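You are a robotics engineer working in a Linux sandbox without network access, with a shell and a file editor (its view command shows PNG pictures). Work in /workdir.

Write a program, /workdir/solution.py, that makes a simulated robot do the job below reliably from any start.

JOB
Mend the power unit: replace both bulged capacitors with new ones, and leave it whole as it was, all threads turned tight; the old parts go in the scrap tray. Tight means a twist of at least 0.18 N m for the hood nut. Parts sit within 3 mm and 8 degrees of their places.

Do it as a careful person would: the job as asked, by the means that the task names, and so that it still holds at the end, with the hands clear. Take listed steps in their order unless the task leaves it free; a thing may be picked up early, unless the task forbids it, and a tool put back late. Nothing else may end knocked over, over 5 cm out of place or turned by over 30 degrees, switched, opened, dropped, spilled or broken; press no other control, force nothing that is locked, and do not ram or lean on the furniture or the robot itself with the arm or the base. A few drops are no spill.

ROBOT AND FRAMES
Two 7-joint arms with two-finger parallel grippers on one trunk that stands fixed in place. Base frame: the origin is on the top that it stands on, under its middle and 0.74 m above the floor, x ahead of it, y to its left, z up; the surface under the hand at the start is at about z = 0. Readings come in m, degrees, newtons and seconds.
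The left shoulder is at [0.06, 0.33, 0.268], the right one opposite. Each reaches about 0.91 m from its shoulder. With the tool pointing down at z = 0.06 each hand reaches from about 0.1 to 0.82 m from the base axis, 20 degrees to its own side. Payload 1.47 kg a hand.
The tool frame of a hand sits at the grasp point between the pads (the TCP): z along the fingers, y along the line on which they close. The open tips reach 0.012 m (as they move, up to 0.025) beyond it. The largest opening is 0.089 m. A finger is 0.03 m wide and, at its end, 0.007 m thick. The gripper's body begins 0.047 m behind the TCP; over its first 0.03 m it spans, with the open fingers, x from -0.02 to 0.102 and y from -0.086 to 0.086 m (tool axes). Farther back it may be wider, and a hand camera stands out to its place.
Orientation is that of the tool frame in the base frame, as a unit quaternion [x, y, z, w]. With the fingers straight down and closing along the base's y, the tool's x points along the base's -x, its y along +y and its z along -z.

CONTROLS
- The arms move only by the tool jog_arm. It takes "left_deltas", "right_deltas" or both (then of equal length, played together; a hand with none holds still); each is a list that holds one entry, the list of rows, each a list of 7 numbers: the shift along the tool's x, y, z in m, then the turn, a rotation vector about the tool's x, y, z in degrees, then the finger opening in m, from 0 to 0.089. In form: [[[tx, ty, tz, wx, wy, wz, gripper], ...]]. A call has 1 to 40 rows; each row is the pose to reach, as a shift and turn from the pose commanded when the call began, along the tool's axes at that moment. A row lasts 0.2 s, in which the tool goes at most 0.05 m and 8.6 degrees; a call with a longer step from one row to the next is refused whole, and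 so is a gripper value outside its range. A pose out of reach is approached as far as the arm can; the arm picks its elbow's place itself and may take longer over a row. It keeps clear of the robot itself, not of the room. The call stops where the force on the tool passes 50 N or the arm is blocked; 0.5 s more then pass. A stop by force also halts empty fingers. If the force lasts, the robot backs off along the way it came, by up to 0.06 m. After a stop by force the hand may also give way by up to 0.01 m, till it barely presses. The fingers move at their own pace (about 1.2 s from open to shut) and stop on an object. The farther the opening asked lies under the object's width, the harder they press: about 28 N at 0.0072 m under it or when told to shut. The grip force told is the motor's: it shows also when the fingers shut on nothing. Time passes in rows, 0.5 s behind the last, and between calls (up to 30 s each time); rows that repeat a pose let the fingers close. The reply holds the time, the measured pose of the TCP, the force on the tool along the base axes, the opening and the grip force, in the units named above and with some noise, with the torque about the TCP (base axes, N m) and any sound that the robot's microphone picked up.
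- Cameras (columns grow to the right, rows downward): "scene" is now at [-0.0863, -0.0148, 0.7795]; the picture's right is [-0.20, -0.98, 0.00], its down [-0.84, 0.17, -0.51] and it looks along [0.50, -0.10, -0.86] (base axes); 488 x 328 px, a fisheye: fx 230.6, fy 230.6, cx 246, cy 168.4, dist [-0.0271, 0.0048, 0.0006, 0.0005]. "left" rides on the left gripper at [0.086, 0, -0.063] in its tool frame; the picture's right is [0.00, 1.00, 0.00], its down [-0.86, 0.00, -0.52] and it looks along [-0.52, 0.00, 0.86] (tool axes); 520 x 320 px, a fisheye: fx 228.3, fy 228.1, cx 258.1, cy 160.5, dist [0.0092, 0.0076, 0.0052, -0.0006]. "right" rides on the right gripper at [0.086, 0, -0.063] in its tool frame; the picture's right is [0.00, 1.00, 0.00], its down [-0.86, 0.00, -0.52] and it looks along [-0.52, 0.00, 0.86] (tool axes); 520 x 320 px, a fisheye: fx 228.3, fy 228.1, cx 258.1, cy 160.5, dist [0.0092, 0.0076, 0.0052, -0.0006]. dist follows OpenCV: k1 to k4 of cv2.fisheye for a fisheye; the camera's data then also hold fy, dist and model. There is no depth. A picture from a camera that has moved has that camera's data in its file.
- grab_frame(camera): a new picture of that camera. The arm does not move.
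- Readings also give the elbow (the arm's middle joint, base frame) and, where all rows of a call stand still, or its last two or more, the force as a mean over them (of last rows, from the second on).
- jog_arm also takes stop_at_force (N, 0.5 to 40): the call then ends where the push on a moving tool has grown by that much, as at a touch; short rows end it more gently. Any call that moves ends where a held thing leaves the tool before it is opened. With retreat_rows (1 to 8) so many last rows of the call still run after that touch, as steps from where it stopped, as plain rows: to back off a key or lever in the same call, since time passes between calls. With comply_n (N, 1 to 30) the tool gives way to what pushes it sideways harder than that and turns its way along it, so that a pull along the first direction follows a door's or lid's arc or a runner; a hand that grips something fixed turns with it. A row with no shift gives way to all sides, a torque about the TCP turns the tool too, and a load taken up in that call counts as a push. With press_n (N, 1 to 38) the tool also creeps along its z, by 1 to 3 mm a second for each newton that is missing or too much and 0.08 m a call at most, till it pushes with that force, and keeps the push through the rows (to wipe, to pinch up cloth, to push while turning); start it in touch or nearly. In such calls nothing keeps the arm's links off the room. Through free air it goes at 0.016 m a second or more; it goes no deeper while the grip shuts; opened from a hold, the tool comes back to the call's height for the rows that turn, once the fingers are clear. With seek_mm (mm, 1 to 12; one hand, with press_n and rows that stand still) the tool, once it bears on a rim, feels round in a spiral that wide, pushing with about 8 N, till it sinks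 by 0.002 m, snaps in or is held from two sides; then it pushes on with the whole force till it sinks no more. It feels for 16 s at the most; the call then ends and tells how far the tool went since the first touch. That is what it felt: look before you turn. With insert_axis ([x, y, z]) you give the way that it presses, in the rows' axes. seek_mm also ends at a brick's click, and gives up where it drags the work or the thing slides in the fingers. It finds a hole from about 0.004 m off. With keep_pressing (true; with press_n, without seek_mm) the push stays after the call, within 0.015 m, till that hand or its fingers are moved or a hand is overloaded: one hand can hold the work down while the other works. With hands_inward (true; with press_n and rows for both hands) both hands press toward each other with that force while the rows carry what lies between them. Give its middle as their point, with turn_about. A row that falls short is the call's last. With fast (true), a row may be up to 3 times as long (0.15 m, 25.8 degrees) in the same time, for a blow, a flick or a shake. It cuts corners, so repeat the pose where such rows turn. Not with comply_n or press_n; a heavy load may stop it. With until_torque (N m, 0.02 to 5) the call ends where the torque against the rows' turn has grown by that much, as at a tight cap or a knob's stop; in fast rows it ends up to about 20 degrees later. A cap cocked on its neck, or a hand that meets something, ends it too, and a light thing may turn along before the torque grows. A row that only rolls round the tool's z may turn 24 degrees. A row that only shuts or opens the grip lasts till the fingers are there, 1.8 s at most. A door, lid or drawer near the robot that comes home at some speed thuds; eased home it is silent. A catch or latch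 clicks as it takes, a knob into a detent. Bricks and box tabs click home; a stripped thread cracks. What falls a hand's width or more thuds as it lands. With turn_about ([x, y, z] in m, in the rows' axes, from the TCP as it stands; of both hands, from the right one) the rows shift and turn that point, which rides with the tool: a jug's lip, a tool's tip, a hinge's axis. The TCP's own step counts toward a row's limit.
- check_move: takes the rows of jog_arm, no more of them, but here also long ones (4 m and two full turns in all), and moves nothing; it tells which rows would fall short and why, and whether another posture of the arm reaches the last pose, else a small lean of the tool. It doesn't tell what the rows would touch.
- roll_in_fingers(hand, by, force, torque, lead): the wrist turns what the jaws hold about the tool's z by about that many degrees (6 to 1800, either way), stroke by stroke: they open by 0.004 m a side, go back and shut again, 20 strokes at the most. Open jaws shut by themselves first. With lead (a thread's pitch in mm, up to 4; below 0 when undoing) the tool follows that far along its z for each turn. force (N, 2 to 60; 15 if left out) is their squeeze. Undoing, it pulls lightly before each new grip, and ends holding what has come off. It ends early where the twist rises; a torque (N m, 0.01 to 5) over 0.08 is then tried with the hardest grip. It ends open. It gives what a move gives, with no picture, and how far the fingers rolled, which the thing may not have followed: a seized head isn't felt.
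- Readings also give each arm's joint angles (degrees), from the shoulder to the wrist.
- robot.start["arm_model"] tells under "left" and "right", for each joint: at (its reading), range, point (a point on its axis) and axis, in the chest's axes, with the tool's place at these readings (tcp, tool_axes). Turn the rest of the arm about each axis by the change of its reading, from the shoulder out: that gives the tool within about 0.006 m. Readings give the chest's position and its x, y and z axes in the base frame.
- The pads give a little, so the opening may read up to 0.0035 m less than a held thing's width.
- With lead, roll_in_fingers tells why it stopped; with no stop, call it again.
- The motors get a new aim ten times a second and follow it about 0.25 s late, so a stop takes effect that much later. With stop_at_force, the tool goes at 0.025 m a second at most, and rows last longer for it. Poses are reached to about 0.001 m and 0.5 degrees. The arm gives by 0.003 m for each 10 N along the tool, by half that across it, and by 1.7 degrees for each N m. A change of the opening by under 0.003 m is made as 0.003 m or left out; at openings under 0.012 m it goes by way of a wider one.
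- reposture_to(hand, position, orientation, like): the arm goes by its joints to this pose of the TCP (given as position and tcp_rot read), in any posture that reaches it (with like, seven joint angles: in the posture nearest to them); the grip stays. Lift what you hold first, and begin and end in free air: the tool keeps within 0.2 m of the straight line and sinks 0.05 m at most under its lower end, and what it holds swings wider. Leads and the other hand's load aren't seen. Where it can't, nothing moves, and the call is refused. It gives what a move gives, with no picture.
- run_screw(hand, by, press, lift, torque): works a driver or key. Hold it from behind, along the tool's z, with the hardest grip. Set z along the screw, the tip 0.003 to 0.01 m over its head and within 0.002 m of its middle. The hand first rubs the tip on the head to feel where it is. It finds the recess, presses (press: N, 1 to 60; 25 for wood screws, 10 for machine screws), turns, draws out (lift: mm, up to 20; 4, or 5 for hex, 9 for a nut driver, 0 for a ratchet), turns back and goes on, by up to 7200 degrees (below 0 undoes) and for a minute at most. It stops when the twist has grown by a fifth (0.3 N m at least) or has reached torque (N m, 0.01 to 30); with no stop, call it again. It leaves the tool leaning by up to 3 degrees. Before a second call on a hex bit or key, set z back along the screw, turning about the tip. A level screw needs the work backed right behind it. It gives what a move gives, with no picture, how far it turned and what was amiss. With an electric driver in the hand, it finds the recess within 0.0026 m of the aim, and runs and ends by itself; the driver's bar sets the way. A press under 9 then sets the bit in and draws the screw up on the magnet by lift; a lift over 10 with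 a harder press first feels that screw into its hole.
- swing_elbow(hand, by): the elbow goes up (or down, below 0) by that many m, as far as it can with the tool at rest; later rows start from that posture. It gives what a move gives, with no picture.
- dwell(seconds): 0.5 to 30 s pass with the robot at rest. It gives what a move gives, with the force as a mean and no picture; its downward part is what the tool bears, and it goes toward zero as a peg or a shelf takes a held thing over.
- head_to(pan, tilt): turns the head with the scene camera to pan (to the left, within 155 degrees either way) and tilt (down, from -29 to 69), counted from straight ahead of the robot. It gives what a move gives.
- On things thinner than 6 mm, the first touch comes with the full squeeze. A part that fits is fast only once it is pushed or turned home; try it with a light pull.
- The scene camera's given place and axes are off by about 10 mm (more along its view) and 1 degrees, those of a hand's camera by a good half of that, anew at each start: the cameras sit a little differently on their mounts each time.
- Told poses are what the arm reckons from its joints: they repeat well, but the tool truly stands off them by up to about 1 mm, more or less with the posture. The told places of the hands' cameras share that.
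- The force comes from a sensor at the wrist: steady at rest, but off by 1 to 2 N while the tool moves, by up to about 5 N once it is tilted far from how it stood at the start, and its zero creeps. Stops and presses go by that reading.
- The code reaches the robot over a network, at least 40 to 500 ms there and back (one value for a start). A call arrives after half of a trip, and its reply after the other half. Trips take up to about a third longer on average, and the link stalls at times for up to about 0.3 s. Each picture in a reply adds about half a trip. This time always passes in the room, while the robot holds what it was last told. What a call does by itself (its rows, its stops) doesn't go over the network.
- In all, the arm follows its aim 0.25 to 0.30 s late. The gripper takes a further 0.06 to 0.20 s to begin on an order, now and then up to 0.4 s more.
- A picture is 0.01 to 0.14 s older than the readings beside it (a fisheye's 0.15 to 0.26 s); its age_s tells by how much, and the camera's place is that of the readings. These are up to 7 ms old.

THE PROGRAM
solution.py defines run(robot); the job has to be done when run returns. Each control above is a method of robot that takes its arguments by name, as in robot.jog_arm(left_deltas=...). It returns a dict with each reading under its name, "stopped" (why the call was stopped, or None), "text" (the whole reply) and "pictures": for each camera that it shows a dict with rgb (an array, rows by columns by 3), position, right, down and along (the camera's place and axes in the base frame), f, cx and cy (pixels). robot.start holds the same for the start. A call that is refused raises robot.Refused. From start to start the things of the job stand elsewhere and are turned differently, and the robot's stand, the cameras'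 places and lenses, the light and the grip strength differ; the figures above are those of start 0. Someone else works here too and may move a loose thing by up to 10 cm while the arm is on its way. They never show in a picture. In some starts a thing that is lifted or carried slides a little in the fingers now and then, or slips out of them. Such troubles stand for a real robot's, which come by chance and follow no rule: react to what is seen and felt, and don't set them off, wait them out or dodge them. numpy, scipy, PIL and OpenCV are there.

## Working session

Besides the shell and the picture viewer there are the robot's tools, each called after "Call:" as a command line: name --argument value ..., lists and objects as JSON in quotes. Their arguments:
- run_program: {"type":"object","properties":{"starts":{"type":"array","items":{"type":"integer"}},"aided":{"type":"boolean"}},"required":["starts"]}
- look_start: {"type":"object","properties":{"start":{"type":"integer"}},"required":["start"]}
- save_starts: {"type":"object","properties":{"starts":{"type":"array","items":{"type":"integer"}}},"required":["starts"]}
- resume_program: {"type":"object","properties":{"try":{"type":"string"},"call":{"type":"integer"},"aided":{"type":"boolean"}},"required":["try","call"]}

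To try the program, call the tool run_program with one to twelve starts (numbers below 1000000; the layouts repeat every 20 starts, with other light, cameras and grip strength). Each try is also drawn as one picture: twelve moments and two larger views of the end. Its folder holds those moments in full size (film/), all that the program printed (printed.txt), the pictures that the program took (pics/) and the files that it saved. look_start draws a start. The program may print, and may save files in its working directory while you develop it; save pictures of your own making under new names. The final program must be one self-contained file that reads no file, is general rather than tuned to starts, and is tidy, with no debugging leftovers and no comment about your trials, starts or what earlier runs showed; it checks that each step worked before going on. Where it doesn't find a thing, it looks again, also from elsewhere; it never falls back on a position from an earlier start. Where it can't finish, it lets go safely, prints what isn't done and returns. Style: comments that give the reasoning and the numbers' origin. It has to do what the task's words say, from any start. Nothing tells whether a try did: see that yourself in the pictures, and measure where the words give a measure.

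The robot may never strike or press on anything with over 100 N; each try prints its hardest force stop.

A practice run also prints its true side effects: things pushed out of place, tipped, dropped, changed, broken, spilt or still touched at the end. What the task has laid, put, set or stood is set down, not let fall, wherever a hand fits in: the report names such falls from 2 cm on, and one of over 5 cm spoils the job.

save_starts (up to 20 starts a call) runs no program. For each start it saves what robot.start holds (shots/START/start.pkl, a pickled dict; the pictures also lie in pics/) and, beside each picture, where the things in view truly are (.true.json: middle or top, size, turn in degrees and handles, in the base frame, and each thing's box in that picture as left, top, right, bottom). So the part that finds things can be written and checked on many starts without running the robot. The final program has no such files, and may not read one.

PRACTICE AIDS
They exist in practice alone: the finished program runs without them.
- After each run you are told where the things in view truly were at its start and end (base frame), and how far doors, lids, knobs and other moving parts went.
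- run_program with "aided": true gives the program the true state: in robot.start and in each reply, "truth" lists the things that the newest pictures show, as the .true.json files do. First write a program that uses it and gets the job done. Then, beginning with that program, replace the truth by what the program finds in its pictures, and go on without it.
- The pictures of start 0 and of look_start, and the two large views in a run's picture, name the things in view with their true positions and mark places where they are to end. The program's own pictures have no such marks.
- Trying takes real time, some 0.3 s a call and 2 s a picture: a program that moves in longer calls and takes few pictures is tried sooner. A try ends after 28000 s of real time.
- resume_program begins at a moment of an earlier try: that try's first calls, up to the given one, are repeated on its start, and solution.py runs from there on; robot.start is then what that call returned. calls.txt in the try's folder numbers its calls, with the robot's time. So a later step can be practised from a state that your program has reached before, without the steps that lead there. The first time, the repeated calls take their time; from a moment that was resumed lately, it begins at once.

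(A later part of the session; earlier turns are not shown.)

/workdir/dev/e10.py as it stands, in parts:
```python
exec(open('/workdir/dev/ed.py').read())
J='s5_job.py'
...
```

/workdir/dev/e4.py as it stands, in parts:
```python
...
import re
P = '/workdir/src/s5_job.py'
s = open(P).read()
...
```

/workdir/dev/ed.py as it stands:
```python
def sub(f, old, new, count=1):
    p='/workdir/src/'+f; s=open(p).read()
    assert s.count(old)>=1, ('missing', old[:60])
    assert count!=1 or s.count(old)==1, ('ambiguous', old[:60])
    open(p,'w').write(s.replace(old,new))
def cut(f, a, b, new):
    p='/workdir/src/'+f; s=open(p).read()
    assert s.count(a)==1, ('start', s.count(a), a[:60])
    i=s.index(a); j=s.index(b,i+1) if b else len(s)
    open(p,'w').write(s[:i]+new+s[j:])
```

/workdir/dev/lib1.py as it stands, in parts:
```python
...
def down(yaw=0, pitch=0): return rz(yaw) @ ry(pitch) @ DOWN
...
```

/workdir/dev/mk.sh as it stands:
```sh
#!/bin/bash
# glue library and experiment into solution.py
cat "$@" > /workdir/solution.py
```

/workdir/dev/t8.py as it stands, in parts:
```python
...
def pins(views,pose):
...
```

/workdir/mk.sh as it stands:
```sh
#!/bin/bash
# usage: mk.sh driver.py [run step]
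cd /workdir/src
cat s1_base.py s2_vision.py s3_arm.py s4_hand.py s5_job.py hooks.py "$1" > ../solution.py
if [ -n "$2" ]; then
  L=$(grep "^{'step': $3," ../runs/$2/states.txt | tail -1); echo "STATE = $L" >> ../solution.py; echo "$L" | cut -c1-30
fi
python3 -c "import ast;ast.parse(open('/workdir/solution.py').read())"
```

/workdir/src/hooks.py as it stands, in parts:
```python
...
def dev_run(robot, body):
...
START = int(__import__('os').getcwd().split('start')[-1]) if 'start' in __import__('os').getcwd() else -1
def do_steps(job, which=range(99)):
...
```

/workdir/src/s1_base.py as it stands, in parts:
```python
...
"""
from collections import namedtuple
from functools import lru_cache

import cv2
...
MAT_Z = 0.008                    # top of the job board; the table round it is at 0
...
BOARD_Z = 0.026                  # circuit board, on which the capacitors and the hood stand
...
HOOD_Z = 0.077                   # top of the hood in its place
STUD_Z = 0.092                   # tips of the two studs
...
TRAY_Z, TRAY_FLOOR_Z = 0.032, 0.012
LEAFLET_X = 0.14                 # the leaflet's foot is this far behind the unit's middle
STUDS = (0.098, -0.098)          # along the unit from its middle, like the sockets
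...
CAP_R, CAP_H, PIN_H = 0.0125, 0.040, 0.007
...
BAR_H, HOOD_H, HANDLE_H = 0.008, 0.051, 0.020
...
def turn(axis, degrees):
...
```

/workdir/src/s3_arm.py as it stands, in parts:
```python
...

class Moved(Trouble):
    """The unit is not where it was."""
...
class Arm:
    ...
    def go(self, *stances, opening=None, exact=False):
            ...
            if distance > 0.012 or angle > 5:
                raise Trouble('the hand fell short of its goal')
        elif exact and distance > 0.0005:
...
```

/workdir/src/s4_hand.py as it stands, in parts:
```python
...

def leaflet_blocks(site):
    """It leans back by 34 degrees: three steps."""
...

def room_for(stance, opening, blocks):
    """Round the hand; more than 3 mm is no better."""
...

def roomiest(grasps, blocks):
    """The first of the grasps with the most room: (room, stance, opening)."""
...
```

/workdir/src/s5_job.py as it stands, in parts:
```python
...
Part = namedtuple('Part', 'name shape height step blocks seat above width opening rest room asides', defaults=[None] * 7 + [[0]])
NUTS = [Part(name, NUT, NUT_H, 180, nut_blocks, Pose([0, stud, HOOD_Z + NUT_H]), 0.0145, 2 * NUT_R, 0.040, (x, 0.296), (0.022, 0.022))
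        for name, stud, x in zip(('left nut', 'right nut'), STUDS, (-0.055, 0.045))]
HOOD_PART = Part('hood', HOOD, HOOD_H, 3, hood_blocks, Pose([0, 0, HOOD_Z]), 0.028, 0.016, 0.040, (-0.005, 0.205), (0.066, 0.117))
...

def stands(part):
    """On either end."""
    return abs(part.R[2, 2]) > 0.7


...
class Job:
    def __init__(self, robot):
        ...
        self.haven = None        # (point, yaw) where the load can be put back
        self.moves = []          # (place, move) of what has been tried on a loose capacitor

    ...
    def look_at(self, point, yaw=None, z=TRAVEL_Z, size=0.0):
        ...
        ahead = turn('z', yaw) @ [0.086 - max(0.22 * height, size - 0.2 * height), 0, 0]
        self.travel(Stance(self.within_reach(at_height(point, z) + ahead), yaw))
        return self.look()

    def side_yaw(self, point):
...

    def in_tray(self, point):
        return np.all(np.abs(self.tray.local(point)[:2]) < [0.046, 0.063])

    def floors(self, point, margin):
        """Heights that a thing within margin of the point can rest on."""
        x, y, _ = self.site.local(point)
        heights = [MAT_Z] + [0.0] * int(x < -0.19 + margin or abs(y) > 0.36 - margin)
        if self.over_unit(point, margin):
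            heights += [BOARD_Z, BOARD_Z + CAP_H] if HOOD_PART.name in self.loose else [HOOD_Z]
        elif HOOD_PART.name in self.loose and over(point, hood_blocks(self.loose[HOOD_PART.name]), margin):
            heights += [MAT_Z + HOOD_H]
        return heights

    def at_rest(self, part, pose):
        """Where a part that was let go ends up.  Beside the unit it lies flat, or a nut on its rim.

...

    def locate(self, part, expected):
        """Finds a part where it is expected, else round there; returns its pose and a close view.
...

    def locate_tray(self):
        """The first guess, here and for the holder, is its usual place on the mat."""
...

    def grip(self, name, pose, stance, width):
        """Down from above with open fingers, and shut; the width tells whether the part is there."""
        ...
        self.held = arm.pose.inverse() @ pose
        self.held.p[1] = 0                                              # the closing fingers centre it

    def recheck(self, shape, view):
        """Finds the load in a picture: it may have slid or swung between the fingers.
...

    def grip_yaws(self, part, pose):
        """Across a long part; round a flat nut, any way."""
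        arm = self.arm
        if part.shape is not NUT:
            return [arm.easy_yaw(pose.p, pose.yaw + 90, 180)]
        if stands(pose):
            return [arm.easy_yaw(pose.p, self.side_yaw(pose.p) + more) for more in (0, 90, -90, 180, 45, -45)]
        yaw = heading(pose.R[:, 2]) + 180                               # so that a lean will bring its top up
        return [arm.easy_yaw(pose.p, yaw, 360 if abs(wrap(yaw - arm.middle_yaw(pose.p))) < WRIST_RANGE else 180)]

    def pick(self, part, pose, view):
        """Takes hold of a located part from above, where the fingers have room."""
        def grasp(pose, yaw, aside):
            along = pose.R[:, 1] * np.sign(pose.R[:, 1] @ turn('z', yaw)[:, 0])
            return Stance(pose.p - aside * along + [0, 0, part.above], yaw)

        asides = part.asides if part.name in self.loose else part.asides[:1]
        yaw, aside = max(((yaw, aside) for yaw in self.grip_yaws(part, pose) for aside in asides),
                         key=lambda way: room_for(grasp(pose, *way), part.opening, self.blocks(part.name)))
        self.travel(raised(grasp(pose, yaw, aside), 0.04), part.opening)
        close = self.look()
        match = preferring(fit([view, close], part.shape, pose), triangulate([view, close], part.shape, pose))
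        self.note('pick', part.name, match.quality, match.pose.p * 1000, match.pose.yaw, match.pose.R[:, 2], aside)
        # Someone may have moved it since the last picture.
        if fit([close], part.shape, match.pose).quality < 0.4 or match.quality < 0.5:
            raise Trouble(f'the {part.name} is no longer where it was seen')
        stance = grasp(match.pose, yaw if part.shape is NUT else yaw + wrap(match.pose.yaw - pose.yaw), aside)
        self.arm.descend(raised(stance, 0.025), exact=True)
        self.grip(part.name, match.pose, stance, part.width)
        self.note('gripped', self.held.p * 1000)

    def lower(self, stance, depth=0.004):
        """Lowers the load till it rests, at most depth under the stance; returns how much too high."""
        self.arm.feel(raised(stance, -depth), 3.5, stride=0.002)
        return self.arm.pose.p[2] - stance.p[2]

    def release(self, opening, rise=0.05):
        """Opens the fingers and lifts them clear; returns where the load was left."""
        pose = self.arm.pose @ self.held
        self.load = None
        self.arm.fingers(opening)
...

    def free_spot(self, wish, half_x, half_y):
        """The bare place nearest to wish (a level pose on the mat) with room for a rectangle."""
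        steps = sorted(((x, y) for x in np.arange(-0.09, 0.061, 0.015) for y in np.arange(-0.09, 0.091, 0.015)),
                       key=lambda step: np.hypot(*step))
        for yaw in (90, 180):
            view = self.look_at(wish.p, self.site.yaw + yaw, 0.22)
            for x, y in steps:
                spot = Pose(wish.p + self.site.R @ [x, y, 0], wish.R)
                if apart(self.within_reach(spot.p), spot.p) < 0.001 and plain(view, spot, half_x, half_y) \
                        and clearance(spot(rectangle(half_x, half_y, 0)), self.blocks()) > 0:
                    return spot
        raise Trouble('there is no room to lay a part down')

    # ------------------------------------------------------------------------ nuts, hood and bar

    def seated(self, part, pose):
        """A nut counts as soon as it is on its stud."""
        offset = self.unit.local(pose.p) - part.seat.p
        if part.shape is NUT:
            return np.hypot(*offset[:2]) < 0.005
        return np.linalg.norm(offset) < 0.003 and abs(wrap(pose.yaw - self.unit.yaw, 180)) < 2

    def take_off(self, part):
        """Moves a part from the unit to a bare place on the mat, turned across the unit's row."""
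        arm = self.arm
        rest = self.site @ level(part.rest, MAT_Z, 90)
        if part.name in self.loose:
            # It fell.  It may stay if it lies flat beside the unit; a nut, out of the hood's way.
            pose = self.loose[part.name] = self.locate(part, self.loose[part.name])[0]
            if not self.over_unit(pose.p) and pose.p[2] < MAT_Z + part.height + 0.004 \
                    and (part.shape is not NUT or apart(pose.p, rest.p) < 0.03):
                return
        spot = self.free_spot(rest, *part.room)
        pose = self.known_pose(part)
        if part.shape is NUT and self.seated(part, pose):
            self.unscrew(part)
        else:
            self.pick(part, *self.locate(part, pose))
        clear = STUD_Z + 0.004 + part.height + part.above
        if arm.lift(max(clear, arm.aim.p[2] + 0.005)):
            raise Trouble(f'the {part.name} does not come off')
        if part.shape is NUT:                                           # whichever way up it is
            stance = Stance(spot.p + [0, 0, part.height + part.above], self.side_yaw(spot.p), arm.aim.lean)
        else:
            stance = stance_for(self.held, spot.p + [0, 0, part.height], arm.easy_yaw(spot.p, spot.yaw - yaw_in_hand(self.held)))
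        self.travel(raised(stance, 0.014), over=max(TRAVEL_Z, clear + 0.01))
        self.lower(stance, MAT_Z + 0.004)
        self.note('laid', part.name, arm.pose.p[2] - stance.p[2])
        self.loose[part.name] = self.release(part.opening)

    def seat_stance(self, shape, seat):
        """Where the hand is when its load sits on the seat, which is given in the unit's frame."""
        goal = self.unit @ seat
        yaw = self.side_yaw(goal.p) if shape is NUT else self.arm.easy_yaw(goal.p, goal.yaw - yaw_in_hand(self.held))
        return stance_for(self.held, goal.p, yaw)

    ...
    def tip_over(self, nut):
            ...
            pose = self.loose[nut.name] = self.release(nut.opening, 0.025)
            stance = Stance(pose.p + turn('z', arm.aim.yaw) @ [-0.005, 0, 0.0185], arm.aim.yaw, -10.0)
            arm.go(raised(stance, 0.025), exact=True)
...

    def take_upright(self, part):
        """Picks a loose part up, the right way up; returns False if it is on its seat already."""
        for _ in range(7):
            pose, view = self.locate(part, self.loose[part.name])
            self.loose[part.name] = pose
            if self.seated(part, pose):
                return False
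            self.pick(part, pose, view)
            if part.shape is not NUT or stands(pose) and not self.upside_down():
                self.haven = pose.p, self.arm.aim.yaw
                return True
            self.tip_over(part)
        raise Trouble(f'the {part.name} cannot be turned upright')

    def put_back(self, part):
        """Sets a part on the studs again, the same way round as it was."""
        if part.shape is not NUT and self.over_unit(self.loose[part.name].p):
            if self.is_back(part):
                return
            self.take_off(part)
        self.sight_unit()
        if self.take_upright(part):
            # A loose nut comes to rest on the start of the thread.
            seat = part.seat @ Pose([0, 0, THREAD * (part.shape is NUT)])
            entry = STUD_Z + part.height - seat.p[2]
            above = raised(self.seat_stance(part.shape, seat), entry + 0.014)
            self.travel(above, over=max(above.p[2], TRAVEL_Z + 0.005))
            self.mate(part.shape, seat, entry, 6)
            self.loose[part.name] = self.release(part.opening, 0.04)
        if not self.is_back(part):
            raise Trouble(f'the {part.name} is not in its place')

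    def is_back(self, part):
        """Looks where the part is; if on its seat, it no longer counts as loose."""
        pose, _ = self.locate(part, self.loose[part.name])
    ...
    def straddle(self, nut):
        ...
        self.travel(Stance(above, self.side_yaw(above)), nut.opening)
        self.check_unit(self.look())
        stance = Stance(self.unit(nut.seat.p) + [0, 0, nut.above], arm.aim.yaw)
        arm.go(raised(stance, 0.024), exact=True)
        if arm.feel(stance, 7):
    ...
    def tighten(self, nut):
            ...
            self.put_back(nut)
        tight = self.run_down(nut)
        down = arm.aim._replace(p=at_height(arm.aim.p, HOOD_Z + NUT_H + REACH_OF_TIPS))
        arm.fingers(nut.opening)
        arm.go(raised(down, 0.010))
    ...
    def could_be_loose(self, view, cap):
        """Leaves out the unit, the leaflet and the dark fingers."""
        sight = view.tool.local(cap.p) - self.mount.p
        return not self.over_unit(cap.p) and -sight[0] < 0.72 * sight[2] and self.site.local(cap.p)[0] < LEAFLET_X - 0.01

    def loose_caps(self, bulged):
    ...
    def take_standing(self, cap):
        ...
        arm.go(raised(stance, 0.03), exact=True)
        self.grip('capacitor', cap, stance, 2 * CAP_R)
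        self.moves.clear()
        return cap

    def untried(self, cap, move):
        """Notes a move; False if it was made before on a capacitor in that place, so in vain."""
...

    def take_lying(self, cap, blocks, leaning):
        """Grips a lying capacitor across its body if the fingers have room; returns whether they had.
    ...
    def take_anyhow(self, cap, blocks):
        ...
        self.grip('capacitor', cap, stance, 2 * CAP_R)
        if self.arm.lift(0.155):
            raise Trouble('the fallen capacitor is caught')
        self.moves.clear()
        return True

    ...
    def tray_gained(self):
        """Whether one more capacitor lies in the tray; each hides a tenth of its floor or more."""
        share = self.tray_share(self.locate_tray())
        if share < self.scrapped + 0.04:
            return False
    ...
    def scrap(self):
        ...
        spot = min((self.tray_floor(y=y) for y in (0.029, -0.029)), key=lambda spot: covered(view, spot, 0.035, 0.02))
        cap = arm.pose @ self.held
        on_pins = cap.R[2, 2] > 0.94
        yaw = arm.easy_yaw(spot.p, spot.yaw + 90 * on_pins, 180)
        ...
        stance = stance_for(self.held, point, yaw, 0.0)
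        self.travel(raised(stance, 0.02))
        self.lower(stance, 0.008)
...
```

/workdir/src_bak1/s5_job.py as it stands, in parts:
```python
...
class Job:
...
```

View /workdir/view/a.png

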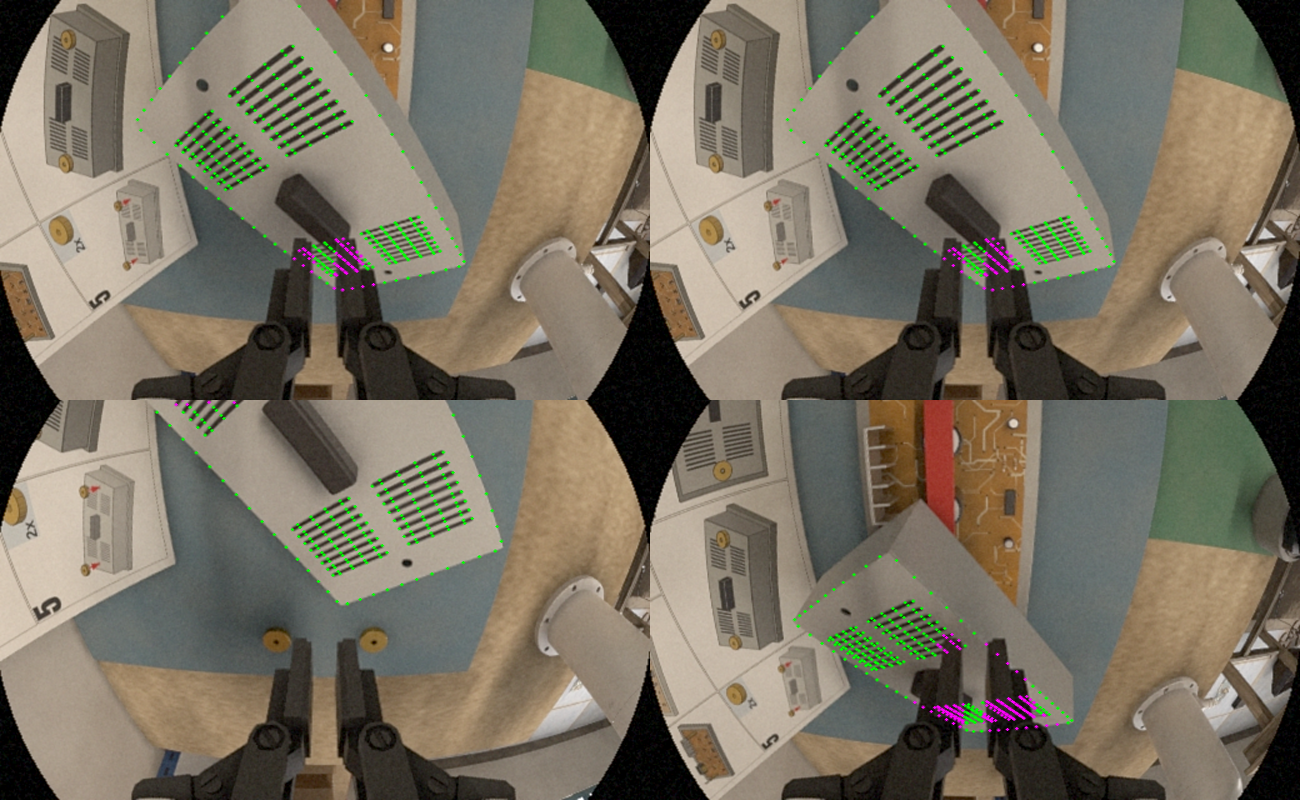

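```bash
cd /workdir; python3 - <<'P'
exec(open('/workdir/dev/ed.py').read())
# arm: falling short
sub('s3_arm.py','''class Moved(Trouble):''','''class FellShort(Trouble):
    """The arm does not reach the goal."""


class Moved(Trouble):''')
sub('s3_arm.py',"raise Trouble('the hand fell short of its goal')","raise FellShort('the hand fell short of its goal')")
sub('s1_base.py','from collections import namedtuple\n','from collections import namedtuple\nfrom contextlib import suppress\n')
sub('s1_base.py',"LEAFLET_X = 0.14 ","MAT_FRONT, MAT_SIDE = 0.19, 0.36 # the mat's edges, from the unit's middle\nLEAFLET_X = 0.14 ")
sub('s5_job.py','''        self.travel(Stance(self.within_reach(at_height(point, z) + ahead), yaw))
        return self.look()
''','''        with suppress(FellShort):                                       # a picture from nearby serves too
            self.travel(Stance(self.within_reach(at_height(point, z) + ahead), yaw))
        return self.look()
''')
sub('s4_hand.py','''def leaflet_blocks(site):''','''def mat_block(site):
    return Block(site @ Pose([0, 0, MAT_Z]), MAT_FRONT, MAT_SIDE)


def leaflet_blocks(site):''')
cut('s4_hand.py','def room_for(','def roomiest','''def room_for(stance, opening, blocks, enough=0.003):
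    """Round the hand; more than enough is no better."""
    return min(clearance(tool_pose(stance)(gripper_points(opening)), blocks), enough)


''')
cut('s5_job.py','    def floors(self','    def at_rest','''    def floors(self, point, margin):
        """Heights that a thing within margin of the point can rest on."""
        heights, hood = [], self.loose.get(HOOD_PART.name)
        if not self.over_unit(point, -margin):
            heights += [MAT_Z] if self.on_mat(point, -margin) else [MAT_Z, 0.0]
        if self.over_unit(point, margin):
            heights += [BOARD_Z, BOARD_Z + CAP_H] if hood else [HOOD_Z]
        if hood and over(point, hood_blocks(hood), margin):
            heights += [MAT_Z + HOOD_H]
        return heights

''')
sub('s5_job.py','''    def in_tray(self, point):''','''    def on_mat(self, point, margin):
        return np.all(np.abs(self.site.local(point)[:2]) < np.add([MAT_FRONT, MAT_SIDE], margin))

    def in_tray(self, point):''')
cut('s5_job.py','    def locate(self, part','    def locate_tray','''    def seated(self, part, pose):
        """A nut counts as soon as it is on its stud."""
        offset = self.unit.local(pose.p) - part.seat.p
        if part.shape is NUT:
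            return np.hypot(*offset[:2]) < 0.005 and abs(offset[2] - THREAD / 2) < 0.007 and slope(pose) < 15
        return np.linalg.norm(offset) < 0.003 and abs(wrap(pose.yaw - self.unit.yaw, 180)) < 2

    def lies_clear(self, part, pose):
        """Flat beside the unit.  A nut may also be on its rim, but needs room all round."""
        if self.over_unit(pose.p) or pose.p[2] > MAT_Z + part.height + 0.004:
            return False
        if part.shape is NUT:
            return not 12 < slope(pose) < 75 and not over(pose.p, self.blocks(part.name), 0.03)
        return slope(pose) < 5

    def astray(self, part, pose):
        """Of a part that comes off the unit: whether it is neither on its seat nor laid down."""
        return bool(part.seat) and not self.seated(part, pose) and not self.lies_clear(part, pose)

    def close_look(self, part, guess):
        """The match for a part within about a centimetre of the guess, and a view of it."""
        shape, z = part.shape, max(TRAVEL_Z, guess.p[2] + 0.09)
        view = self.look_at(guess.p, z=z, size=shape.size)
        match = refine(view, shape, guess)
        if match.quality < 0.85:
            match = preferring(match, fit([view], shape, match.pose, rise=0.01, tilt=8))
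        if shape in (NUT, BAR) and match.quality > 0.5 and (match.quality < 0.85 or self.astray(part, match.pose)):
            # It may lie up on something, which takes two views to tell.
            yaw = self.grip_yaws(part, match.pose)[0]
            views = [self.look_at(match.pose.p + turn('z', yaw) @ [0, y, 0], yaw, z, shape.size) for y in (0.035, -0.035)]
            match, view = fit(views, shape, match.pose), views[0]
            if match.quality < 0.85:
                match = preferring(match, aslant(views, shape, match.pose))
            self.note('two views')
        self.note('locate', part.name, match.quality, match.pose.p * 1000, match.pose.yaw, match.pose.R[:, 2])
        return match, view

    def guesses_near(self, part, place):
        """What might be the part in a view of the place, the likeliest first."""
        view = self.look_at(place, z=0.16 + part.height, size=0.08)
        turns = [turn('z', yaw) for yaw in range(0, 180, part.step)]
        turns += [lying(towards) for towards in range(0, 360, 15) if part.shape is NUT]
        guesses = []
        for floor in self.floors(place, 0.15):
            poses = [match.pose for match in scan(view, part.shape, at_height(place, floor + part.height), 0.15, turns)]
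            poses = [pose for pose in poses if floor in self.floors(pose.p, part.shape.size)]
            guesses += [fit([view], part.shape, pose, tilt=0 if stands(pose) else 5) for pose in poses[:3]]
        return sorted(guesses, key=lambda match: -match.quality)

    def locate(self, part, expected):
        """Finds a part where it is expected, else round there; returns its pose and a close view.

        Other things may match by up to 0.7, so the search goes on till a clear find or to its end."""
        twins = [self.known_pose(nut) for nut in NUTS if part.shape is NUT and nut is not part]

        def wanted(match, quality):
            return match.quality > quality and all(apart(match.pose.p, twin.p) > 0.02 for twin in twins)

        first = self.at_rest(part, expected)
        if part is HOOD_PART and self.astray(part, expected):           # seen from well above its raised end
            first = hood_aslant(self.look_at(expected.p, z=0.24, size=PATCHES.size), expected).pose
        finds = [self.close_look(part, first)]
        for place in [] if wanted(finds[0][0], 0.7 if stands(expected) else 0.62) else self.places_round(expected.p):
            for guess in [match for match in self.guesses_near(part, place) if wanted(match, 0.5)][:2]:
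                if not any(wanted(match, 0.75) or np.linalg.norm(match.pose.p - guess.pose.p) < 0.004 for match, _ in finds):
                    finds.append(self.close_look(part, guess.pose))
            if any(wanted(match, 0.75) for match, _ in finds):
                break
        finds = [(match, view) for match, view in finds if wanted(match, 0.62)]
        if not finds:
            raise Trouble(f'the {part.name} is not to be found')
        (pose, _, _), view = max(finds, key=lambda find: find[0].quality)
        return pose @ Pose(R=turn('z', 180 * round(wrap(expected.yaw - pose.yaw) / 180))), view

''')
sub('s5_job.py','''def stands(part):''','''def slope(part):
    """Of its axis from the upright, whichever end is up."""
    return np.degrees(np.arccos(min(abs(part.R[2, 2]), 1)))


def stands(part):''')
sub('s5_job.py','    return abs(part.R[2, 2]) > 0.7\n','    return slope(part) < 45\n')
cut('s5_job.py','    def grip_yaws(self','    def lower(self','''    def grip_yaws(self, part, pose):
        """Across a long part or a sloping nut; round a flat nut, any way."""
        arm = self.arm
        if part.shape is not NUT:
            return [arm.easy_yaw(pose.p, heading(pose.R[:, 1]), 180)]
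        if slope(pose) < 12:
            return [arm.easy_yaw(pose.p, self.side_yaw(pose.p) + more) for more in (0, 90, -90, 180, 45, -45)]
        yaw = heading(pose.R[:, 2]) + 180                               # so that a lean will bring its top up
        return [arm.easy_yaw(pose.p, yaw, 360 if abs(wrap(yaw - arm.middle_yaw(pose.p))) < WRIST_RANGE else 180)]

    def pick(self, part, pose, view):
        """Takes hold of a located part from above, where the fingers have room and have not failed before."""
        def grasp(pose, yaw, aside, beside):
            ahead, left, _ = turn('z', yaw).T
            along = ahead if part.shape is NUT else pose.R[:, 1] * np.sign(pose.R[:, 1] @ ahead)
            point = pose.p - aside * along + beside * left + [0, 0, part.above]
            if part is HOOD_PART:                                       # on a slope: where the handle leans, clear of the high side
                point += [*pose.R[:2, 2] * HANDLE_H / 2, np.hypot(*pose.R[:2, 2]) * (part.opening / 2 + 0.007)]
            return Stance(point, yaw)

        ways = [(yaw, aside, beside) for beside in (0, 0.0045, -0.0045) for aside in part.asides for yaw in self.grip_yaws(part, pose)]
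        if not self.seated(part, pose):
            tips = pose.p[2] + part.above - REACH_OF_TIPS
            blocks = [block for block in self.blocks(part.name) + [mat_block(self.site)] if block.top.p[2] > tips]
            ways.sort(key=lambda way: -room_for(grasp(pose, *way), part.opening, blocks, 0.005))
            ways = [next((way for way in ways if self.untried(pose, (round(way[0] / 20), *way[1:]))), ways[0])]
        yaw, *offsets = ways[0]
        self.travel(raised(grasp(pose, yaw, *offsets), 0.04), part.opening)
        close = self.look()
        match = preferring(fit([view, close], part.shape, pose), triangulate([view, close], part.shape, pose))
        self.note('pick', part.name, match.quality, match.pose.p * 1000, match.pose.yaw, match.pose.R[:, 2], yaw, offsets)
        # Someone may have moved it since the last picture.
        if fit([close], part.shape, match.pose).quality < 0.4 or match.quality < 0.5:
            raise Trouble(f'the {part.name} is no longer where it was seen')
        stance = grasp(match.pose, yaw if part.shape is NUT else yaw + wrap(match.pose.yaw - pose.yaw), *offsets)
        self.arm.descend(raised(stance, 0.025), exact=True)
        self.grip(part.name, match.pose, stance, part.width)
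        self.note('gripped', self.held.p * 1000)

''')
sub('s5_job.py','''        self.held.p[1] = 0                                              # the closing fingers centre it
''','''        self.held.p[1] = 0                                              # the closing fingers centre it
        self.moves.clear()
''')
s=open('/workdir/src/s5_job.py').read()
s=s.replace("        self.grip('capacitor', cap, stance, 2 * CAP_R)\n        self.moves.clear()\n","        self.grip('capacitor', cap, stance, 2 * CAP_R)\n")
open('/workdir/src/s5_job.py','w').write(s)
sub('s5_job.py','''        if self.arm.lift(0.155):
            raise Trouble('the fallen capacitor is caught')
        self.moves.clear()
''','''        if self.arm.lift(0.155):
            self.untried(cap, 'grip')
            raise Trouble('the fallen capacitor is caught')
''')
cut('s5_job.py','    def untried(self','    def take_lying','')
sub('s5_job.py','''    def grip(self, name, pose''','''    def untried(self, thing, move):
        """Notes a move; False if it was made before on a thing in that place, so in vain."""
        if any(move == earlier and apart(thing.p, place) < 0.006 for place, earlier in self.moves):
            return False
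        self.moves.append((thing.p, move))
        return True

    def grip(self, name, pose''')
sub('s5_job.py','# (place, move) of what has been tried on a loose capacitor','# (place, move) of what has been tried since the last grip')
cut('s5_job.py','    def free_spot(self','    def seat_stance','''    def free_spot(self, wish, half_x, half_y):
        """The bare place nearest to wish (a level pose on the mat) with room for a rectangle.

        Just off the mat, its edge would be in the fingers' way."""
        blocks = self.blocks()
        steps = sorted(((x, y) for x in np.arange(-0.09, 0.061, 0.005) for y in np.arange(-0.09, 0.091, 0.005)),
                       key=lambda step: np.hypot(*step))
        spots = [Pose(wish.p + self.site.R @ [x, y, 0], wish.R) for x, y in steps]
        spots = [spot for spot in spots if self.on_mat(spot.p, -0.01) == self.on_mat(spot.p, 0.035)
                 and apart(self.within_reach(spot.p), spot.p) < 0.001]
        for yaw in (90, 180):
            view = self.look_at(wish.p, self.site.yaw + yaw, 0.22)
            for spot in spots:
                if clearance(spot(rectangle(half_x, half_y, 0)), blocks) > 0 and plain(view, spot, half_x, half_y):
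                    return spot
        raise Trouble('there is no room to lay a part down')

    # ------------------------------------------------------------------------ nuts, hood and bar

    def take_off(self, part):
        """Moves a part from the unit, or from where it fell, to a bare place on the mat."""
        arm = self.arm
        spot = self.site @ level(part.rest, MAT_Z, 90)                  # turned across the unit's row
        pose = self.known_pose(part)
        if part.name in self.loose:
            # It may stay where it fell if it lies clear; a nut, only out of the hood's way.
            pose = self.loose[part.name] = self.locate(part, pose)[0]
            if self.lies_clear(part, pose) and (part.shape is not NUT or apart(pose.p, spot.p) < 0.03):
                return
        if not self.astray(part, pose) or clearance(spot(lattice(*part.room)).reshape(-1, 3), part.blocks(pose)) > 0.02:
            spot = self.free_spot(spot, *part.room)                     # unless the part itself hides the place
        if part.shape is NUT and self.seated(part, pose):
            self.unscrew(part)
        else:
            self.pick(part, *self.locate(part, pose))
        clear = STUD_Z + 0.004 + part.height + self.held.p[2] + part.shape.size * np.hypot(*self.held.R[:2, 2])
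        if arm.lift(max(clear, arm.aim.p[2] + 0.005)):
            raise Trouble(f'the {part.name} does not come off')
        if part.shape is NUT:                                           # whichever way up it is
            yaw = self.side_yaw(spot.p)
            stance = stance_for(self.held, spot.p + [0, 0, part.height], yaw, 0.0)
        else:
            yaw = arm.easy_yaw(spot.p, spot.yaw - yaw_in_hand(self.held))
            stance = stance_for(self.held, spot.p + [0, 0, part.height], yaw)
        self.travel(raised(stance, 0.014), over=max(TRAVEL_Z, clear + 0.01))
        self.lower(stance, MAT_Z + 0.004)
        self.note('laid', part.name, arm.pose.p[2] - stance.p[2])
        self.loose[part.name] = self.release(part.opening)

''')
sub('s5_job.py','[-0.005, 0, 0.0185], arm.aim.yaw, -10.0)','[-0.005, 0, 0.0155], arm.aim.yaw, -10.0)')
cut('s5_job.py','    def take_upright(self','    def is_back','''    def take_upright(self, part):
        """Picks a loose part up, the right way up."""
        for _ in range(7):
            pose, view = self.locate(part, self.loose[part.name])
            self.loose[part.name] = pose
            if not self.lies_clear(part, pose):
                self.take_off(part)
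                continue
            self.pick(part, pose, view)
            if part.shape is not NUT or stands(pose) and not self.upside_down():
                self.haven = pose.p, self.arm.aim.yaw
                return
            self.tip_over(part)
        raise Trouble(f'the {part.name} cannot be turned upright')

    def put_back(self, part):
        """Sets a part on the studs again, the same way round as it was."""
        if not self.lies_clear(part, self.loose[part.name]):            # an earlier try lost it on the way
            if self.is_back(part):
                return
            if not self.lies_clear(part, self.loose[part.name]):
                self.take_off(part)
        self.sight_unit()
        self.take_upright(part)
        seat = part.seat @ Pose([0, 0, THREAD * (part.shape is NUT)])   # a loose nut rests on the start of the thread
        entry = STUD_Z + part.height - seat.p[2]
        above = raised(self.seat_stance(part.shape, seat), entry + 0.014)
        self.travel(above, over=max(above.p[2], TRAVEL_Z + 0.005))
        self.mate(part.shape, seat, entry, 6)
        self.loose[part.name] = self.release(part.opening, 0.04)
        if not self.is_back(part):
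            raise Trouble(f'the {part.name} is not in its place')

''')
sub('s5_job.py','''        self.check_unit(self.look())
        stance = Stance(self.unit(nut.seat.p) + [0, 0, nut.above]''','''        self.check_unit(self.look())
        self.loose[nut.name] = self.unit @ nut.seat                     # so that it is looked for after any trouble
        stance = Stance(self.unit(nut.seat.p) + [0, 0, nut.above]''')
sub('s5_job.py','''        tight = self.run_down(nut)
''','''        tight = self.run_down(nut)
        del self.loose[nut.name]
''')
sub('s5_job.py','''0.040, (x, 0.296), (0.022, 0.022))
''','''0.040, (x, 0.296), (0.022, 0.022),
             (0, 0.008, -0.008))
''')
sub('s5_job.py','''        """Leaves out the unit, the leaflet and the dark fingers."""
        sight = view.tool.local(cap.p) - self.mount.p
        return not self.over_unit(cap.p) and -sight[0] < 0.72 * sight[2] and self.site.local(cap.p)[0] < LEAFLET_X - 0.01
''','''        """Leaves out the dark fingers, the unit, the robot's trunk and what is out of reach, as the leaflet is."""
        sight = view.tool.local(cap.p) - self.mount.p
        return -sight[0] < 0.72 * sight[2] and not self.over_unit(cap.p) and np.hypot(*cap.p[:2]) > 0.13 \\
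            and apart(self.within_reach(cap.p), cap.p) < 0.05
''')
sub('s5_job.py','each hides a tenth of its floor or more."""','it hides 0.08 of the floor, or 0.04 on end."""')
sub('s5_job.py','self.scrapped + 0.04:','self.scrapped + 0.02:')
cut('s5_job.py','        cap = arm.pose @ self.held\n        on_pins','        self.travel(raised(stance, 0.02))','''        yaw = arm.easy_yaw(spot.p, spot.yaw, 180)
        # Upright it would balance on its pins.  From 12 degrees on it surely tips, and is given room to.
        lean = 18.0 * (self.held.R[2, 2] < -0.94)
        cap = tool_pose(Stance(spot.p, yaw, lean)) @ self.held
        point = spot.p + [0, 0, resting_height(cap)] + turn('z', yaw) @ [-0.012 * bool(lean), 0, 0]
        stance = stance_for(self.held, point, yaw, lean)
''')
P
grep -n "moves" src/s5_job.py; ./mk.sh d_all.py; sed -n '/def scrap/,/def remove_cap/p' src/s5_job.py
```

```text
62:        self.moves = []          # (place, move) of what has been tried since the last grip
318:        if any(move == earlier and apart(thing.p, place) < 0.006 for place, earlier in self.moves):
320:        self.moves.append((thing.p, move))
334:        self.moves.clear()
782:            if stands(cap) and any(apart(cap.p, place) < 0.006 for place, _ in self.moves):
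1114:                if self.site and abs(self.arm.joints[2]) > 30:          # straight moves let the elbow wander
    def scrap(self):
        """Sets the held capacitor down on the barer half of the tray's floor."""
        arm = self.arm
        self.travel(Stance(at_height(self.tray.p, 0.155), self.side_yaw(self.tray.p)), over=0.155)
        view = self.locate_tray()
        spot = min((self.tray_floor(y=y) for y in (0.029, -0.029)), key=lambda spot: covered(view, spot, 0.035, 0.02))
        yaw = arm.easy_yaw(spot.p, spot.yaw, 180)
        # Upright it would balance on its pins.  From 12 degrees on it surely tips, and is given room to.
        lean = 18.0 * (self.held.R[2, 2] < -0.94)
        cap = tool_pose(Stance(spot.p, yaw, lean)) @ self.held
        point = spot.p + [0, 0, resting_height(cap)] + turn('z', yaw) @ [-0.012 * bool(lean), 0, 0]
        stance = stance_for(self.held, point, yaw, lean)
        self.travel(raised(stance, 0.02))
        self.lower(stance, 0.008)
        self.note('scrap', arm.pose.p[2] - stance.p[2])
        self.loose['capacitor'] = self.release(0.036)

    def remove_cap(self, index):
```

```bash
cd /workdir; python3 - <<'P'
exec(open('/workdir/dev/ed.py').read())
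sub('s5_job.py','(x, 0.296), (0.022, 0.022),','(x, 0.296), (0.03, 0.03),')
P
cat > src/d_flip.py <<'P'
def body(job):
    do_steps(job, [0, 1, 2])
    nut = NUTS[0]
    print('== 50 flip')
    job.pick(nut, *job.locate(nut, job.loose[nut.name])); job.tip_over(nut)
    if START % 2:
        pose, view = job.locate(nut, job.loose[nut.name])
        yaws = job.grip_yaws
        job.grip_yaws = lambda part, pose: [job.arm.easy_yaw(pose.p, heading(pose.R[:, 2]))]
        job.pick(nut, pose, view); job.tip_over(nut)
        del job.grip_yaws
    job.look_at(job.loose[nut.name].p)
    print('* truth', [t for t in job.robot.truth if 'nut' in t['name']])
    do_steps(job, [13])
    print('* truth', [t for t in job.robot.truth if 'nut' in t['name']])
def run(robot): dev_run(robot, body)
P
./mk.sh d_flip.py
```

```text
(no output)
```

Call:
run_program --starts '[161,163,165,162]' --aided true

```text
start 161: the program ran to its end; ended at 248 s after 112 calls; force stops 0; side effects: none; picture: runs/027_start161/film.png
truly, at the start (base frame, m): vented hood middle [0.399, 0.05, 0.062], turned -90.0 degrees; capacitor middle [0.269, -0.13, 0.02], turned -45.0 degrees; capacitor middle [0.319, -0.21, 0.041], turned -90.0 degrees; hood nut middle [0.399, 0.148, 0.083], turned -90.0 degrees; hood nut middle [0.399, -0.048, 0.083], turned -90.0 degrees; scrap top [0.397, -0.24, 0.012], turned -95.0 degrees; power unit middle [0.399, 0.05, 0.05], turned -90.0 degrees; power unit leaflet middle [0.635, 0.05, 0.141], turned -90.0 degrees; power job board middle [0.474, 0.05, 0.012], turned -90.0 degrees; scrap tray middle [0.397, -0.24, 0.02], turned -95.0 degrees
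truly, at the end (base frame, m): vented hood middle [0.399, 0.05, 0.062], turned -90.0 degrees; capacitor middle [0.269, -0.13, 0.02], turned -45.0 degrees; capacitor middle [0.319, -0.21, 0.041], turned -90.0 degrees; hood nut middle [0.399, 0.148, 0.089], turned -90.0 degrees; hood nut middle [0.399, -0.048, 0.083], turned -90.0 degrees; scrap top [0.397, -0.24, 0.012], turned -95.0 degrees; power unit middle [0.399, 0.05, 0.05], turned -90.0 degrees; power job board middle [0.474, 0.05, 0.012], turned -90.0 degrees; power unit leaflet middle [0.635, 0.05, 0.141], turned -90.0 degrees; pocket torch middle [0.085, -0.635, 0.048], turned -86.0 degrees; valve carton middle [0.015, -0.635, 0.038], turned -86.0 degrees; screen cloth middle [0.293, -0.736, 0.02], its own corners [[0.177, -0.691, 0.001], [0.224, -0.81, 0.001], [0.358, -0.753, 0.001], [0.304, -0.635, 0.001]], 20% lying open; caddy leaflet middle [0.529, -0.6, 0.133], turned -90.0 degrees
END ok 247.7 []

start 163: the program ran to its end; ended at 261 s after 113 calls; force stops 0; side effects: none; picture: runs/027_start163/film.png
truly, at the start (base frame, m): vented hood middle [0.399, 0.1, 0.062], turned -90.0 degrees; capacitor middle [0.25, -0.004, 0.02], turned -162.0 degrees; capacitor middle [0.356, -0.242, 0.02], turned 90.0 degrees; hood nut middle [0.399, 0.198, 0.083], turned -90.0 degrees; hood nut middle [0.399, 0.002, 0.083], turned -90.0 degrees; scrap top [0.434, -0.135, 0.012], turned -90.0 degrees; power unit middle [0.399, 0.1, 0.05], turned -90.0 degrees; power job board middle [0.474, 0.1, 0.012], turned -90.0 degrees; power unit leaflet middle [0.635, 0.1, 0.141], turned -90.0 degrees; scrap tray middle [0.434, -0.135, 0.02], turned -90.0 degrees
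truly, at the end (base frame, m): vented hood middle [0.399, 0.1, 0.062], turned -90.0 degrees; capacitor middle [0.25, -0.004, 0.02], turned -162.0 degrees; capacitor middle [0.356, -0.242, 0.02], turned 90.0 degrees; hood nut middle [0.399, 0.198, 0.089], turned -90.0 degrees; hood nut middle [0.399, 0.002, 0.083], turned -90.0 degrees; scrap top [0.434, -0.135, 0.012], turned -90.0 degrees; power unit middle [0.399, 0.1, 0.05], turned -90.0 degrees; power job board middle [0.474, 0.1, 0.012], turned -90.0 degrees; power unit leaflet middle [0.635, 0.1, 0.141], turned -90.0 degrees; pocket torch middle [0.085, -0.585, 0.048], turned -86.0 degrees; screen cloth middle [0.293, -0.686, 0.02], its own corners [[0.177, -0.641, 0.001], [0.224, -0.76, 0.001], [0.358, -0.703, 0.001], [0.305, -0.585, 0.001]], 20% lying open; valve carton middle [0.015, -0.585, 0.038], turned -86.0 degrees; scrap tray middle [0.434, -0.135, 0.02], turned -90.0 degrees; caddy leaflet middle [0.529, -0.55, 0.133], turned -90.0 degrees
END ok 260.4 []

start 165: the program ran to its end; ended at 255 s after 112 calls; force stops 0; side effects: none; picture: runs/027_start165/film.png
truly, at the start (base frame, m): vented hood middle [0.349, 0.15, 0.062], turned -90.0 degrees; capacitor middle [0.216, -0.093, 0.02], turned 45.0 degrees; capacitor middle [0.269, -0.11, 0.041], turned -90.0 degrees; hood nut middle [0.349, 0.248, 0.083], turned -90.0 degrees; hood nut middle [0.349, 0.052, 0.083], turned -90.0 degrees; scrap top [0.361, -0.146, 0.012], turned -178.0 degrees; power unit leaflet middle [0.585, 0.15, 0.141], turned -90.0 degrees; power unit middle [0.349, 0.15, 0.05], turned -90.0 degrees; power job board middle [0.424, 0.15, 0.012], turned -90.0 degrees; scrap tray middle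 [0.361, -0.146, 0.02], turned -178.0 degrees
truly, at the end (base frame, m): vented hood middle [0.349, 0.15, 0.062], turned -90.0 degrees; capacitor middle [0.216, -0.093, 0.02], turned 45.0 degrees; capacitor middle [0.269, -0.11, 0.041], turned -90.0 degrees; hood nut middle [0.349, 0.248, 0.089], turned -135.0 degrees; scrap top [0.361, -0.146, 0.012], turned -178.0 degrees; power unit middle [0.349, 0.15, 0.05], turned -90.0 degrees; power job board middle [0.424, 0.15, 0.012], turned -90.0 degrees; power unit leaflet middle [0.585, 0.15, 0.141], turned -90.0 degrees; screen cloth middle [0.243, -0.636, 0.02], its own corners [[0.127, -0.591, 0.001], [0.174, -0.71, 0.001], [0.308, -0.653, 0.001], [0.254, -0.535, 0.001]], 20% lying open; pocket torch middle [0.035, -0.535, 0.048], turned -86.0 degrees; caddy leaflet middle [0.479, -0.5, 0.133], turned -90.0 degrees; valve carton middle [-0.035, -0.535, 0.038], turned -86.0 degrees
END ok 254.0 []

start 162: the program ran to its end; ended at 359 s after 196 calls; force stops 0; side effects: none; picture: runs/027_start162/film.png
truly, at the start (base frame, m): vented hood middle [0.399, 0.1, 0.062], turned -90.0 degrees; capacitor middle [0.244, -0.046, 0.02], turned 2.0 degrees; capacitor middle [0.373, -0.139, 0.02], turned -28.0 degrees; hood nut middle [0.399, 0.198, 0.083], turned -90.0 degrees; hood nut middle [0.399, 0.002, 0.083], turned -90.0 degrees; scrap top [0.325, -0.244, 0.012], turned -7.0 degrees; power unit middle [0.399, 0.1, 0.05], turned -90.0 degrees; power job board middle [0.474, 0.1, 0.012], turned -90.0 degrees; power unit leaflet middle [0.635, 0.1, 0.141], turned -90.0 degrees; scrap tray middle [0.325, -0.244, 0.02], turned -7.0 degrees
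truly, at the end (base frame, m): vented hood middle [0.399, 0.1, 0.062], turned -90.0 degrees; capacitor middle [0.244, -0.046, 0.02], turned 2.0 degrees; capacitor middle [0.373, -0.139, 0.02], turned -28.0 degrees; hood nut middle [0.399, 0.198, 0.089], turned 135.0 degrees; hood nut middle [0.399, 0.002, 0.083], turned -90.0 degrees; scrap top [0.325, -0.244, 0.012], turned -7.0 degrees; power unit middle [0.399, 0.1, 0.05], turned -90.0 degrees; power job board middle [0.474, 0.1, 0.012], turned -90.0 degrees; power unit leaflet middle [0.635, 0.1, 0.141], turned -90.0 degrees; pocket torch middle [0.085, -0.585, 0.048], turned -86.0 degrees; screen cloth middle [0.293, -0.686, 0.02], its own corners [[0.177, -0.641, 0.001], [0.224, -0.76, 0.001], [0.358, -0.703, 0.001], [0.304, -0.585, 0.001]], 20% lying open; valve carton middle [0.015, -0.585, 0.038], turned -86.0 degrees; caddy leaflet middle [0.529, -0.55, 0.133], turned -90.0 degrees
END ok 358.1 ['put back: the part slipped out of the fingers']
```

```bash
cd /workdir; for s in 161 163 165 162; do echo "--- $s"; sed -n '/== 50/,$p' runs/027_start$s/log.txt | grep -v '^  ' | grep -v 'sight\|held\|unit\|gripped' | sed "s/'size[^]]*\], //g; s/'foot_top_z[^]]*\]//g" | cut -c1-170; done
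```

```text
--- 161
== 50 flip
* locate left nut 0.98 [345.43 345.46  21.  ] 89.75 [0. 0. 1.]
* pick left nut 0.97 [345.3  345.41  21.  ] 85.67 [-0. -0.  1.] 89.87 (0, 0)
* stood 90.00 0.0047 [0.  0.7 1.1]
* locate left nut 0.89 [370.91 261.28  21.  ] 179.87 [-0. -1.  0.]
* pick left nut 0.89 [370.81 261.61  21.  ] -0.13 [-0. -1.  0.] 269.87 (0, 0)
* stood 90.00 0.0049 [ 0.5 -0.1 -0.5]
* truth [{'name': 'hood nut', 'centre': [0.371, 0.259, 0.015], 'yaw': -92.0, 'tilt': 0, }, {'name': 'hood nut', 'centre': [0.399, -0.048, 0.083], 'yaw': -90.0, 'tilt': 0,
== 13 put the left nut back 209.4
* locate left nut 0.98 [371.38 259.4   21.  ] -91.96 [0. 0. 1.]
* back left nut [-27.98 111.99 -69.  ] 88.17
* locate left nut 0.98 [371.49 259.35  21.  ] -93.37 [0. 0. 1.]
* pick left nut 0.97 [371.44 259.44  21.  ] -95.59 [0. 0. 1.] 89.87 (0, 0)
* collar 0.58
* touch [-0.43  0.29  7.6 ] [-0.1  0.1 -0.4]
* pushed [-0.53  0.49  0.  ] [-1.2  0.2  6. ]
* locate left nut 0.97 [399.27 148.14  96.  ] -99.56 [0. 0. 1.]
* back left nut [-0.21  1.05  6.  ] 80.58
* truth [{'name': 'hood nut', 'centre': [0.399, 0.148, 0.089], 'yaw': -90.0, 'tilt': 0, }, {'name': 'hood nut', 'centre': [0.399, -0.048, 0.083], 'yaw': -90.0, 'tilt': 0,
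END ok 247.7
--- 163
== 50 flip
* locate left nut 0.99 [345.89 396.59  21.  ] 96.40 [0. 0. 1.]
* pick left nut 0.97 [345.76 396.4   21.  ] 98.52 [-0. -0.  1.] 90.03 (0, 0)
* stood 90.00 0.0052 [0.  1.1 0.2]
* locate left nut 0.85 [374.1  311.84  21.  ] -179.90 [ 0. -1.  0.]
* pick left nut 0.87 [374.36 312.13  21.  ] 0.09638 [ 0. -1.  0.] 270.10 (0, 0)
* stood 90.00 0.0047 [0.7 0.8 0.1]
* truth [{'name': 'hood nut', 'centre': [0.37, 0.311, 0.015], 'yaw': -90.0, 'tilt': 0, }, {'name': 'hood nut', 'centre': [0.399, 0.002, 0.083], 'yaw': -90.0, 'tilt': 0, }
== 13 put the left nut back 217.0
* locate left nut 0.98 [370.64 311.56  21.  ] 99.57 [0. 0. 1.]
* back left nut [-28.9  113.29 -69.  ] -80.46
* locate left nut 0.99 [370.63 311.58  21.  ] 99.49 [0. 0. 1.]
* pick left nut 0.97 [370.39 311.36  21.  ] 99.43 [-0. -0.  1.] 90.03 (0, 0)
* collar 0.50
* touch [-0.24  0.13  0.2 ] [-0.1  0.   0.8]
* locate left nut 0.97 [399.95 199.21  96.2 ] 115.08 [ 0. -0.  1.]
* back left nut [-0.05  1.1   6.2 ] -64.92
* truth [{'name': 'hood nut', 'centre': [0.399, 0.198, 0.089], 'yaw': -90.0, 'tilt': 0, }, {'name': 'hood nut', 'centre': [0.399, 0.002, 0.083], 'yaw': -90.0, 'tilt': 0, 
END ok 260.4
--- 165
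== 50 flip
* locate left nut 0.99 [293.55 445.76  21.  ] 86.57 [0. 0. 1.]
* pick left nut 0.98 [293.46 445.68  21.  ] 84.67 [0. 0. 1.] 90.06 (0, 0)
* stood 90.00 0.0046 [2.3 0.4 0.1]
* locate left nut 0.86 [316.95 360.55  21.  ] 0.18 [ 0. -1. -0.]
* pick left nut 0.86 [317.23 360.66  21.  ] 0.18 [ 0. -1. -0.] 270.18 (0, 0)
* stood 90.00 0.005 [1.8 0.4 0.5]
* truth [{'name': 'hood nut', 'centre': [0.319, 0.359, 0.015], 'yaw': -135.0, 'tilt': 0, }, {'name': 'hood nut', 'centre': [0.349, 0.052, 0.083], 'yaw': -90.0, 'tilt': 0,
== 13 put the left nut back 210.1
* locate left nut 0.99 [319.4  359.54  21.  ] 85.67 [-0.  0.  1.]
* back left nut [-29.38 112.1  -69.  ] 85.61
* locate left nut 0.99 [319.48 359.51  21.  ] 86.38 [-0.  0.  1.]
* pick left nut 0.98 [319.31 359.44  21.  ] 84.76 [-0.  0.  1.] 90.06 (0, 0)
* collar 0.54
* touch [-0.35  0.07 -0.1 ] [ 0.4 -0.5  0.4]
* locate left nut 0.97 [348.97 248.04  95.9 ] 84.96 [-0. -0.  1.]
* back left nut [-0.06  0.72  5.9 ] 84.86
* truth [{'name': 'hood nut', 'centre': [0.349, 0.248, 0.089], 'yaw': -135.0, 'tilt': 0, }, {'name': 'hood nut', 'centre': [0.349, 0.052, 0.083], 'yaw': -90.0, 'tilt': 0,
END ok 254.0
--- 162
== 50 flip
* locate left nut 0.98 [345.1  395.77  21.  ] 93.31 [-0. -0.  1.]
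* pick left nut 0.97 [345.32 395.83  21.  ] 96.04 [-0.  0.  1.] 89.80 (0, 0)
* stood 90.00 0.0052 [ 0.8 -0.4  0.9]
* truth [{'name': 'hood nut', 'centre': [0.369, 0.315, 0.021], 'yaw': 2.0, 'tilt': 90, }, {'name': 'hood nut', 'centre': [0.399, 0.002, 0.083], 'yaw': -90.0, 'tilt': 0, }
== 13 put the left nut back 157.8
* locate left nut 0.88 [369.28 311.8   21.  ] 0.09831 [ 0. -1.  0.]
* back left nut [-30.23 114.16 -69.  ] 0.30
* locate left nut 0.87 [369.09 311.57  21.  ] -179.90 [ 0. -1. -0.]
* pick left nut 0.85 [369.1  311.81  21.  ] 0.09831 [ 0. -1. -0.] 90.10 (0, 0)
* stood 90.00 0.0048 [0.6 0.  0.1]
* locate left nut 0.98 [370.38 312.75  21.  ] 90.44 [0. 0. 1.]
* pick left nut 0.92 [370.32 312.5   21.  ] 82.92 [0. 0. 1.] 89.80 (0, 0)
* collar 2.96
put back: the part slipped out of the fingers
* two views
* locate left nut 0.98 [369.68 303.    19.16] 29.57 [ 0.04 -0.01  1.  ]
* back left nut [-30.4  105.78 -70.84] 29.81
* locate left nut 0.98 [369.43 302.68  21.  ] 31.19 [0. 0. 1.]
* pick left nut 0.92 [369.55 302.73  21.  ] 54.75 [0. 0. 1.] 179.80 (0, 0)
* collar 2.89
* stood 90.00 0.0044 [ 0.   0.2 -0.3]
* locate left nut 0.87 [369.24 308.1   21.  ] 179.92 [-0. -1.  0.]
* pick left nut 0.87 [369.16 308.44  21.  ] -0.07552 [-0. -1. -0.] 89.92 (-0.008, 0)
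* stood 90.00 0.0047 [ 0.4 -0.3 -0.3]
* locate left nut 0.98 [368.45 313.13  21.  ] -93.77 [-0.  0.  1.]
* pick left nut 0.97 [368.21 313.02  21.  ] -98.36 [-0.  0.  1.] 89.80 (0, 0)
* collar 0.50
* touch [-0.88 -0.33 -0.2 ] [-2.4  0.9 -1.3]
* locate left nut 0.96 [398.63 198.35  95.8 ] -88.43 [ 0. -0.  1.]
* back left nut [-0.89  1.01  5.8 ] -88.22
* truth [{'name': 'hood nut', 'centre': [0.399, 0.198, 0.089], 'yaw': 135.0, 'tilt': 0, }, {'name': 'hood nut', 'centre': [0.399, 0.002, 0.083], 'yaw': -90.0, 'tilt': 0, 
END ok 358.1
```

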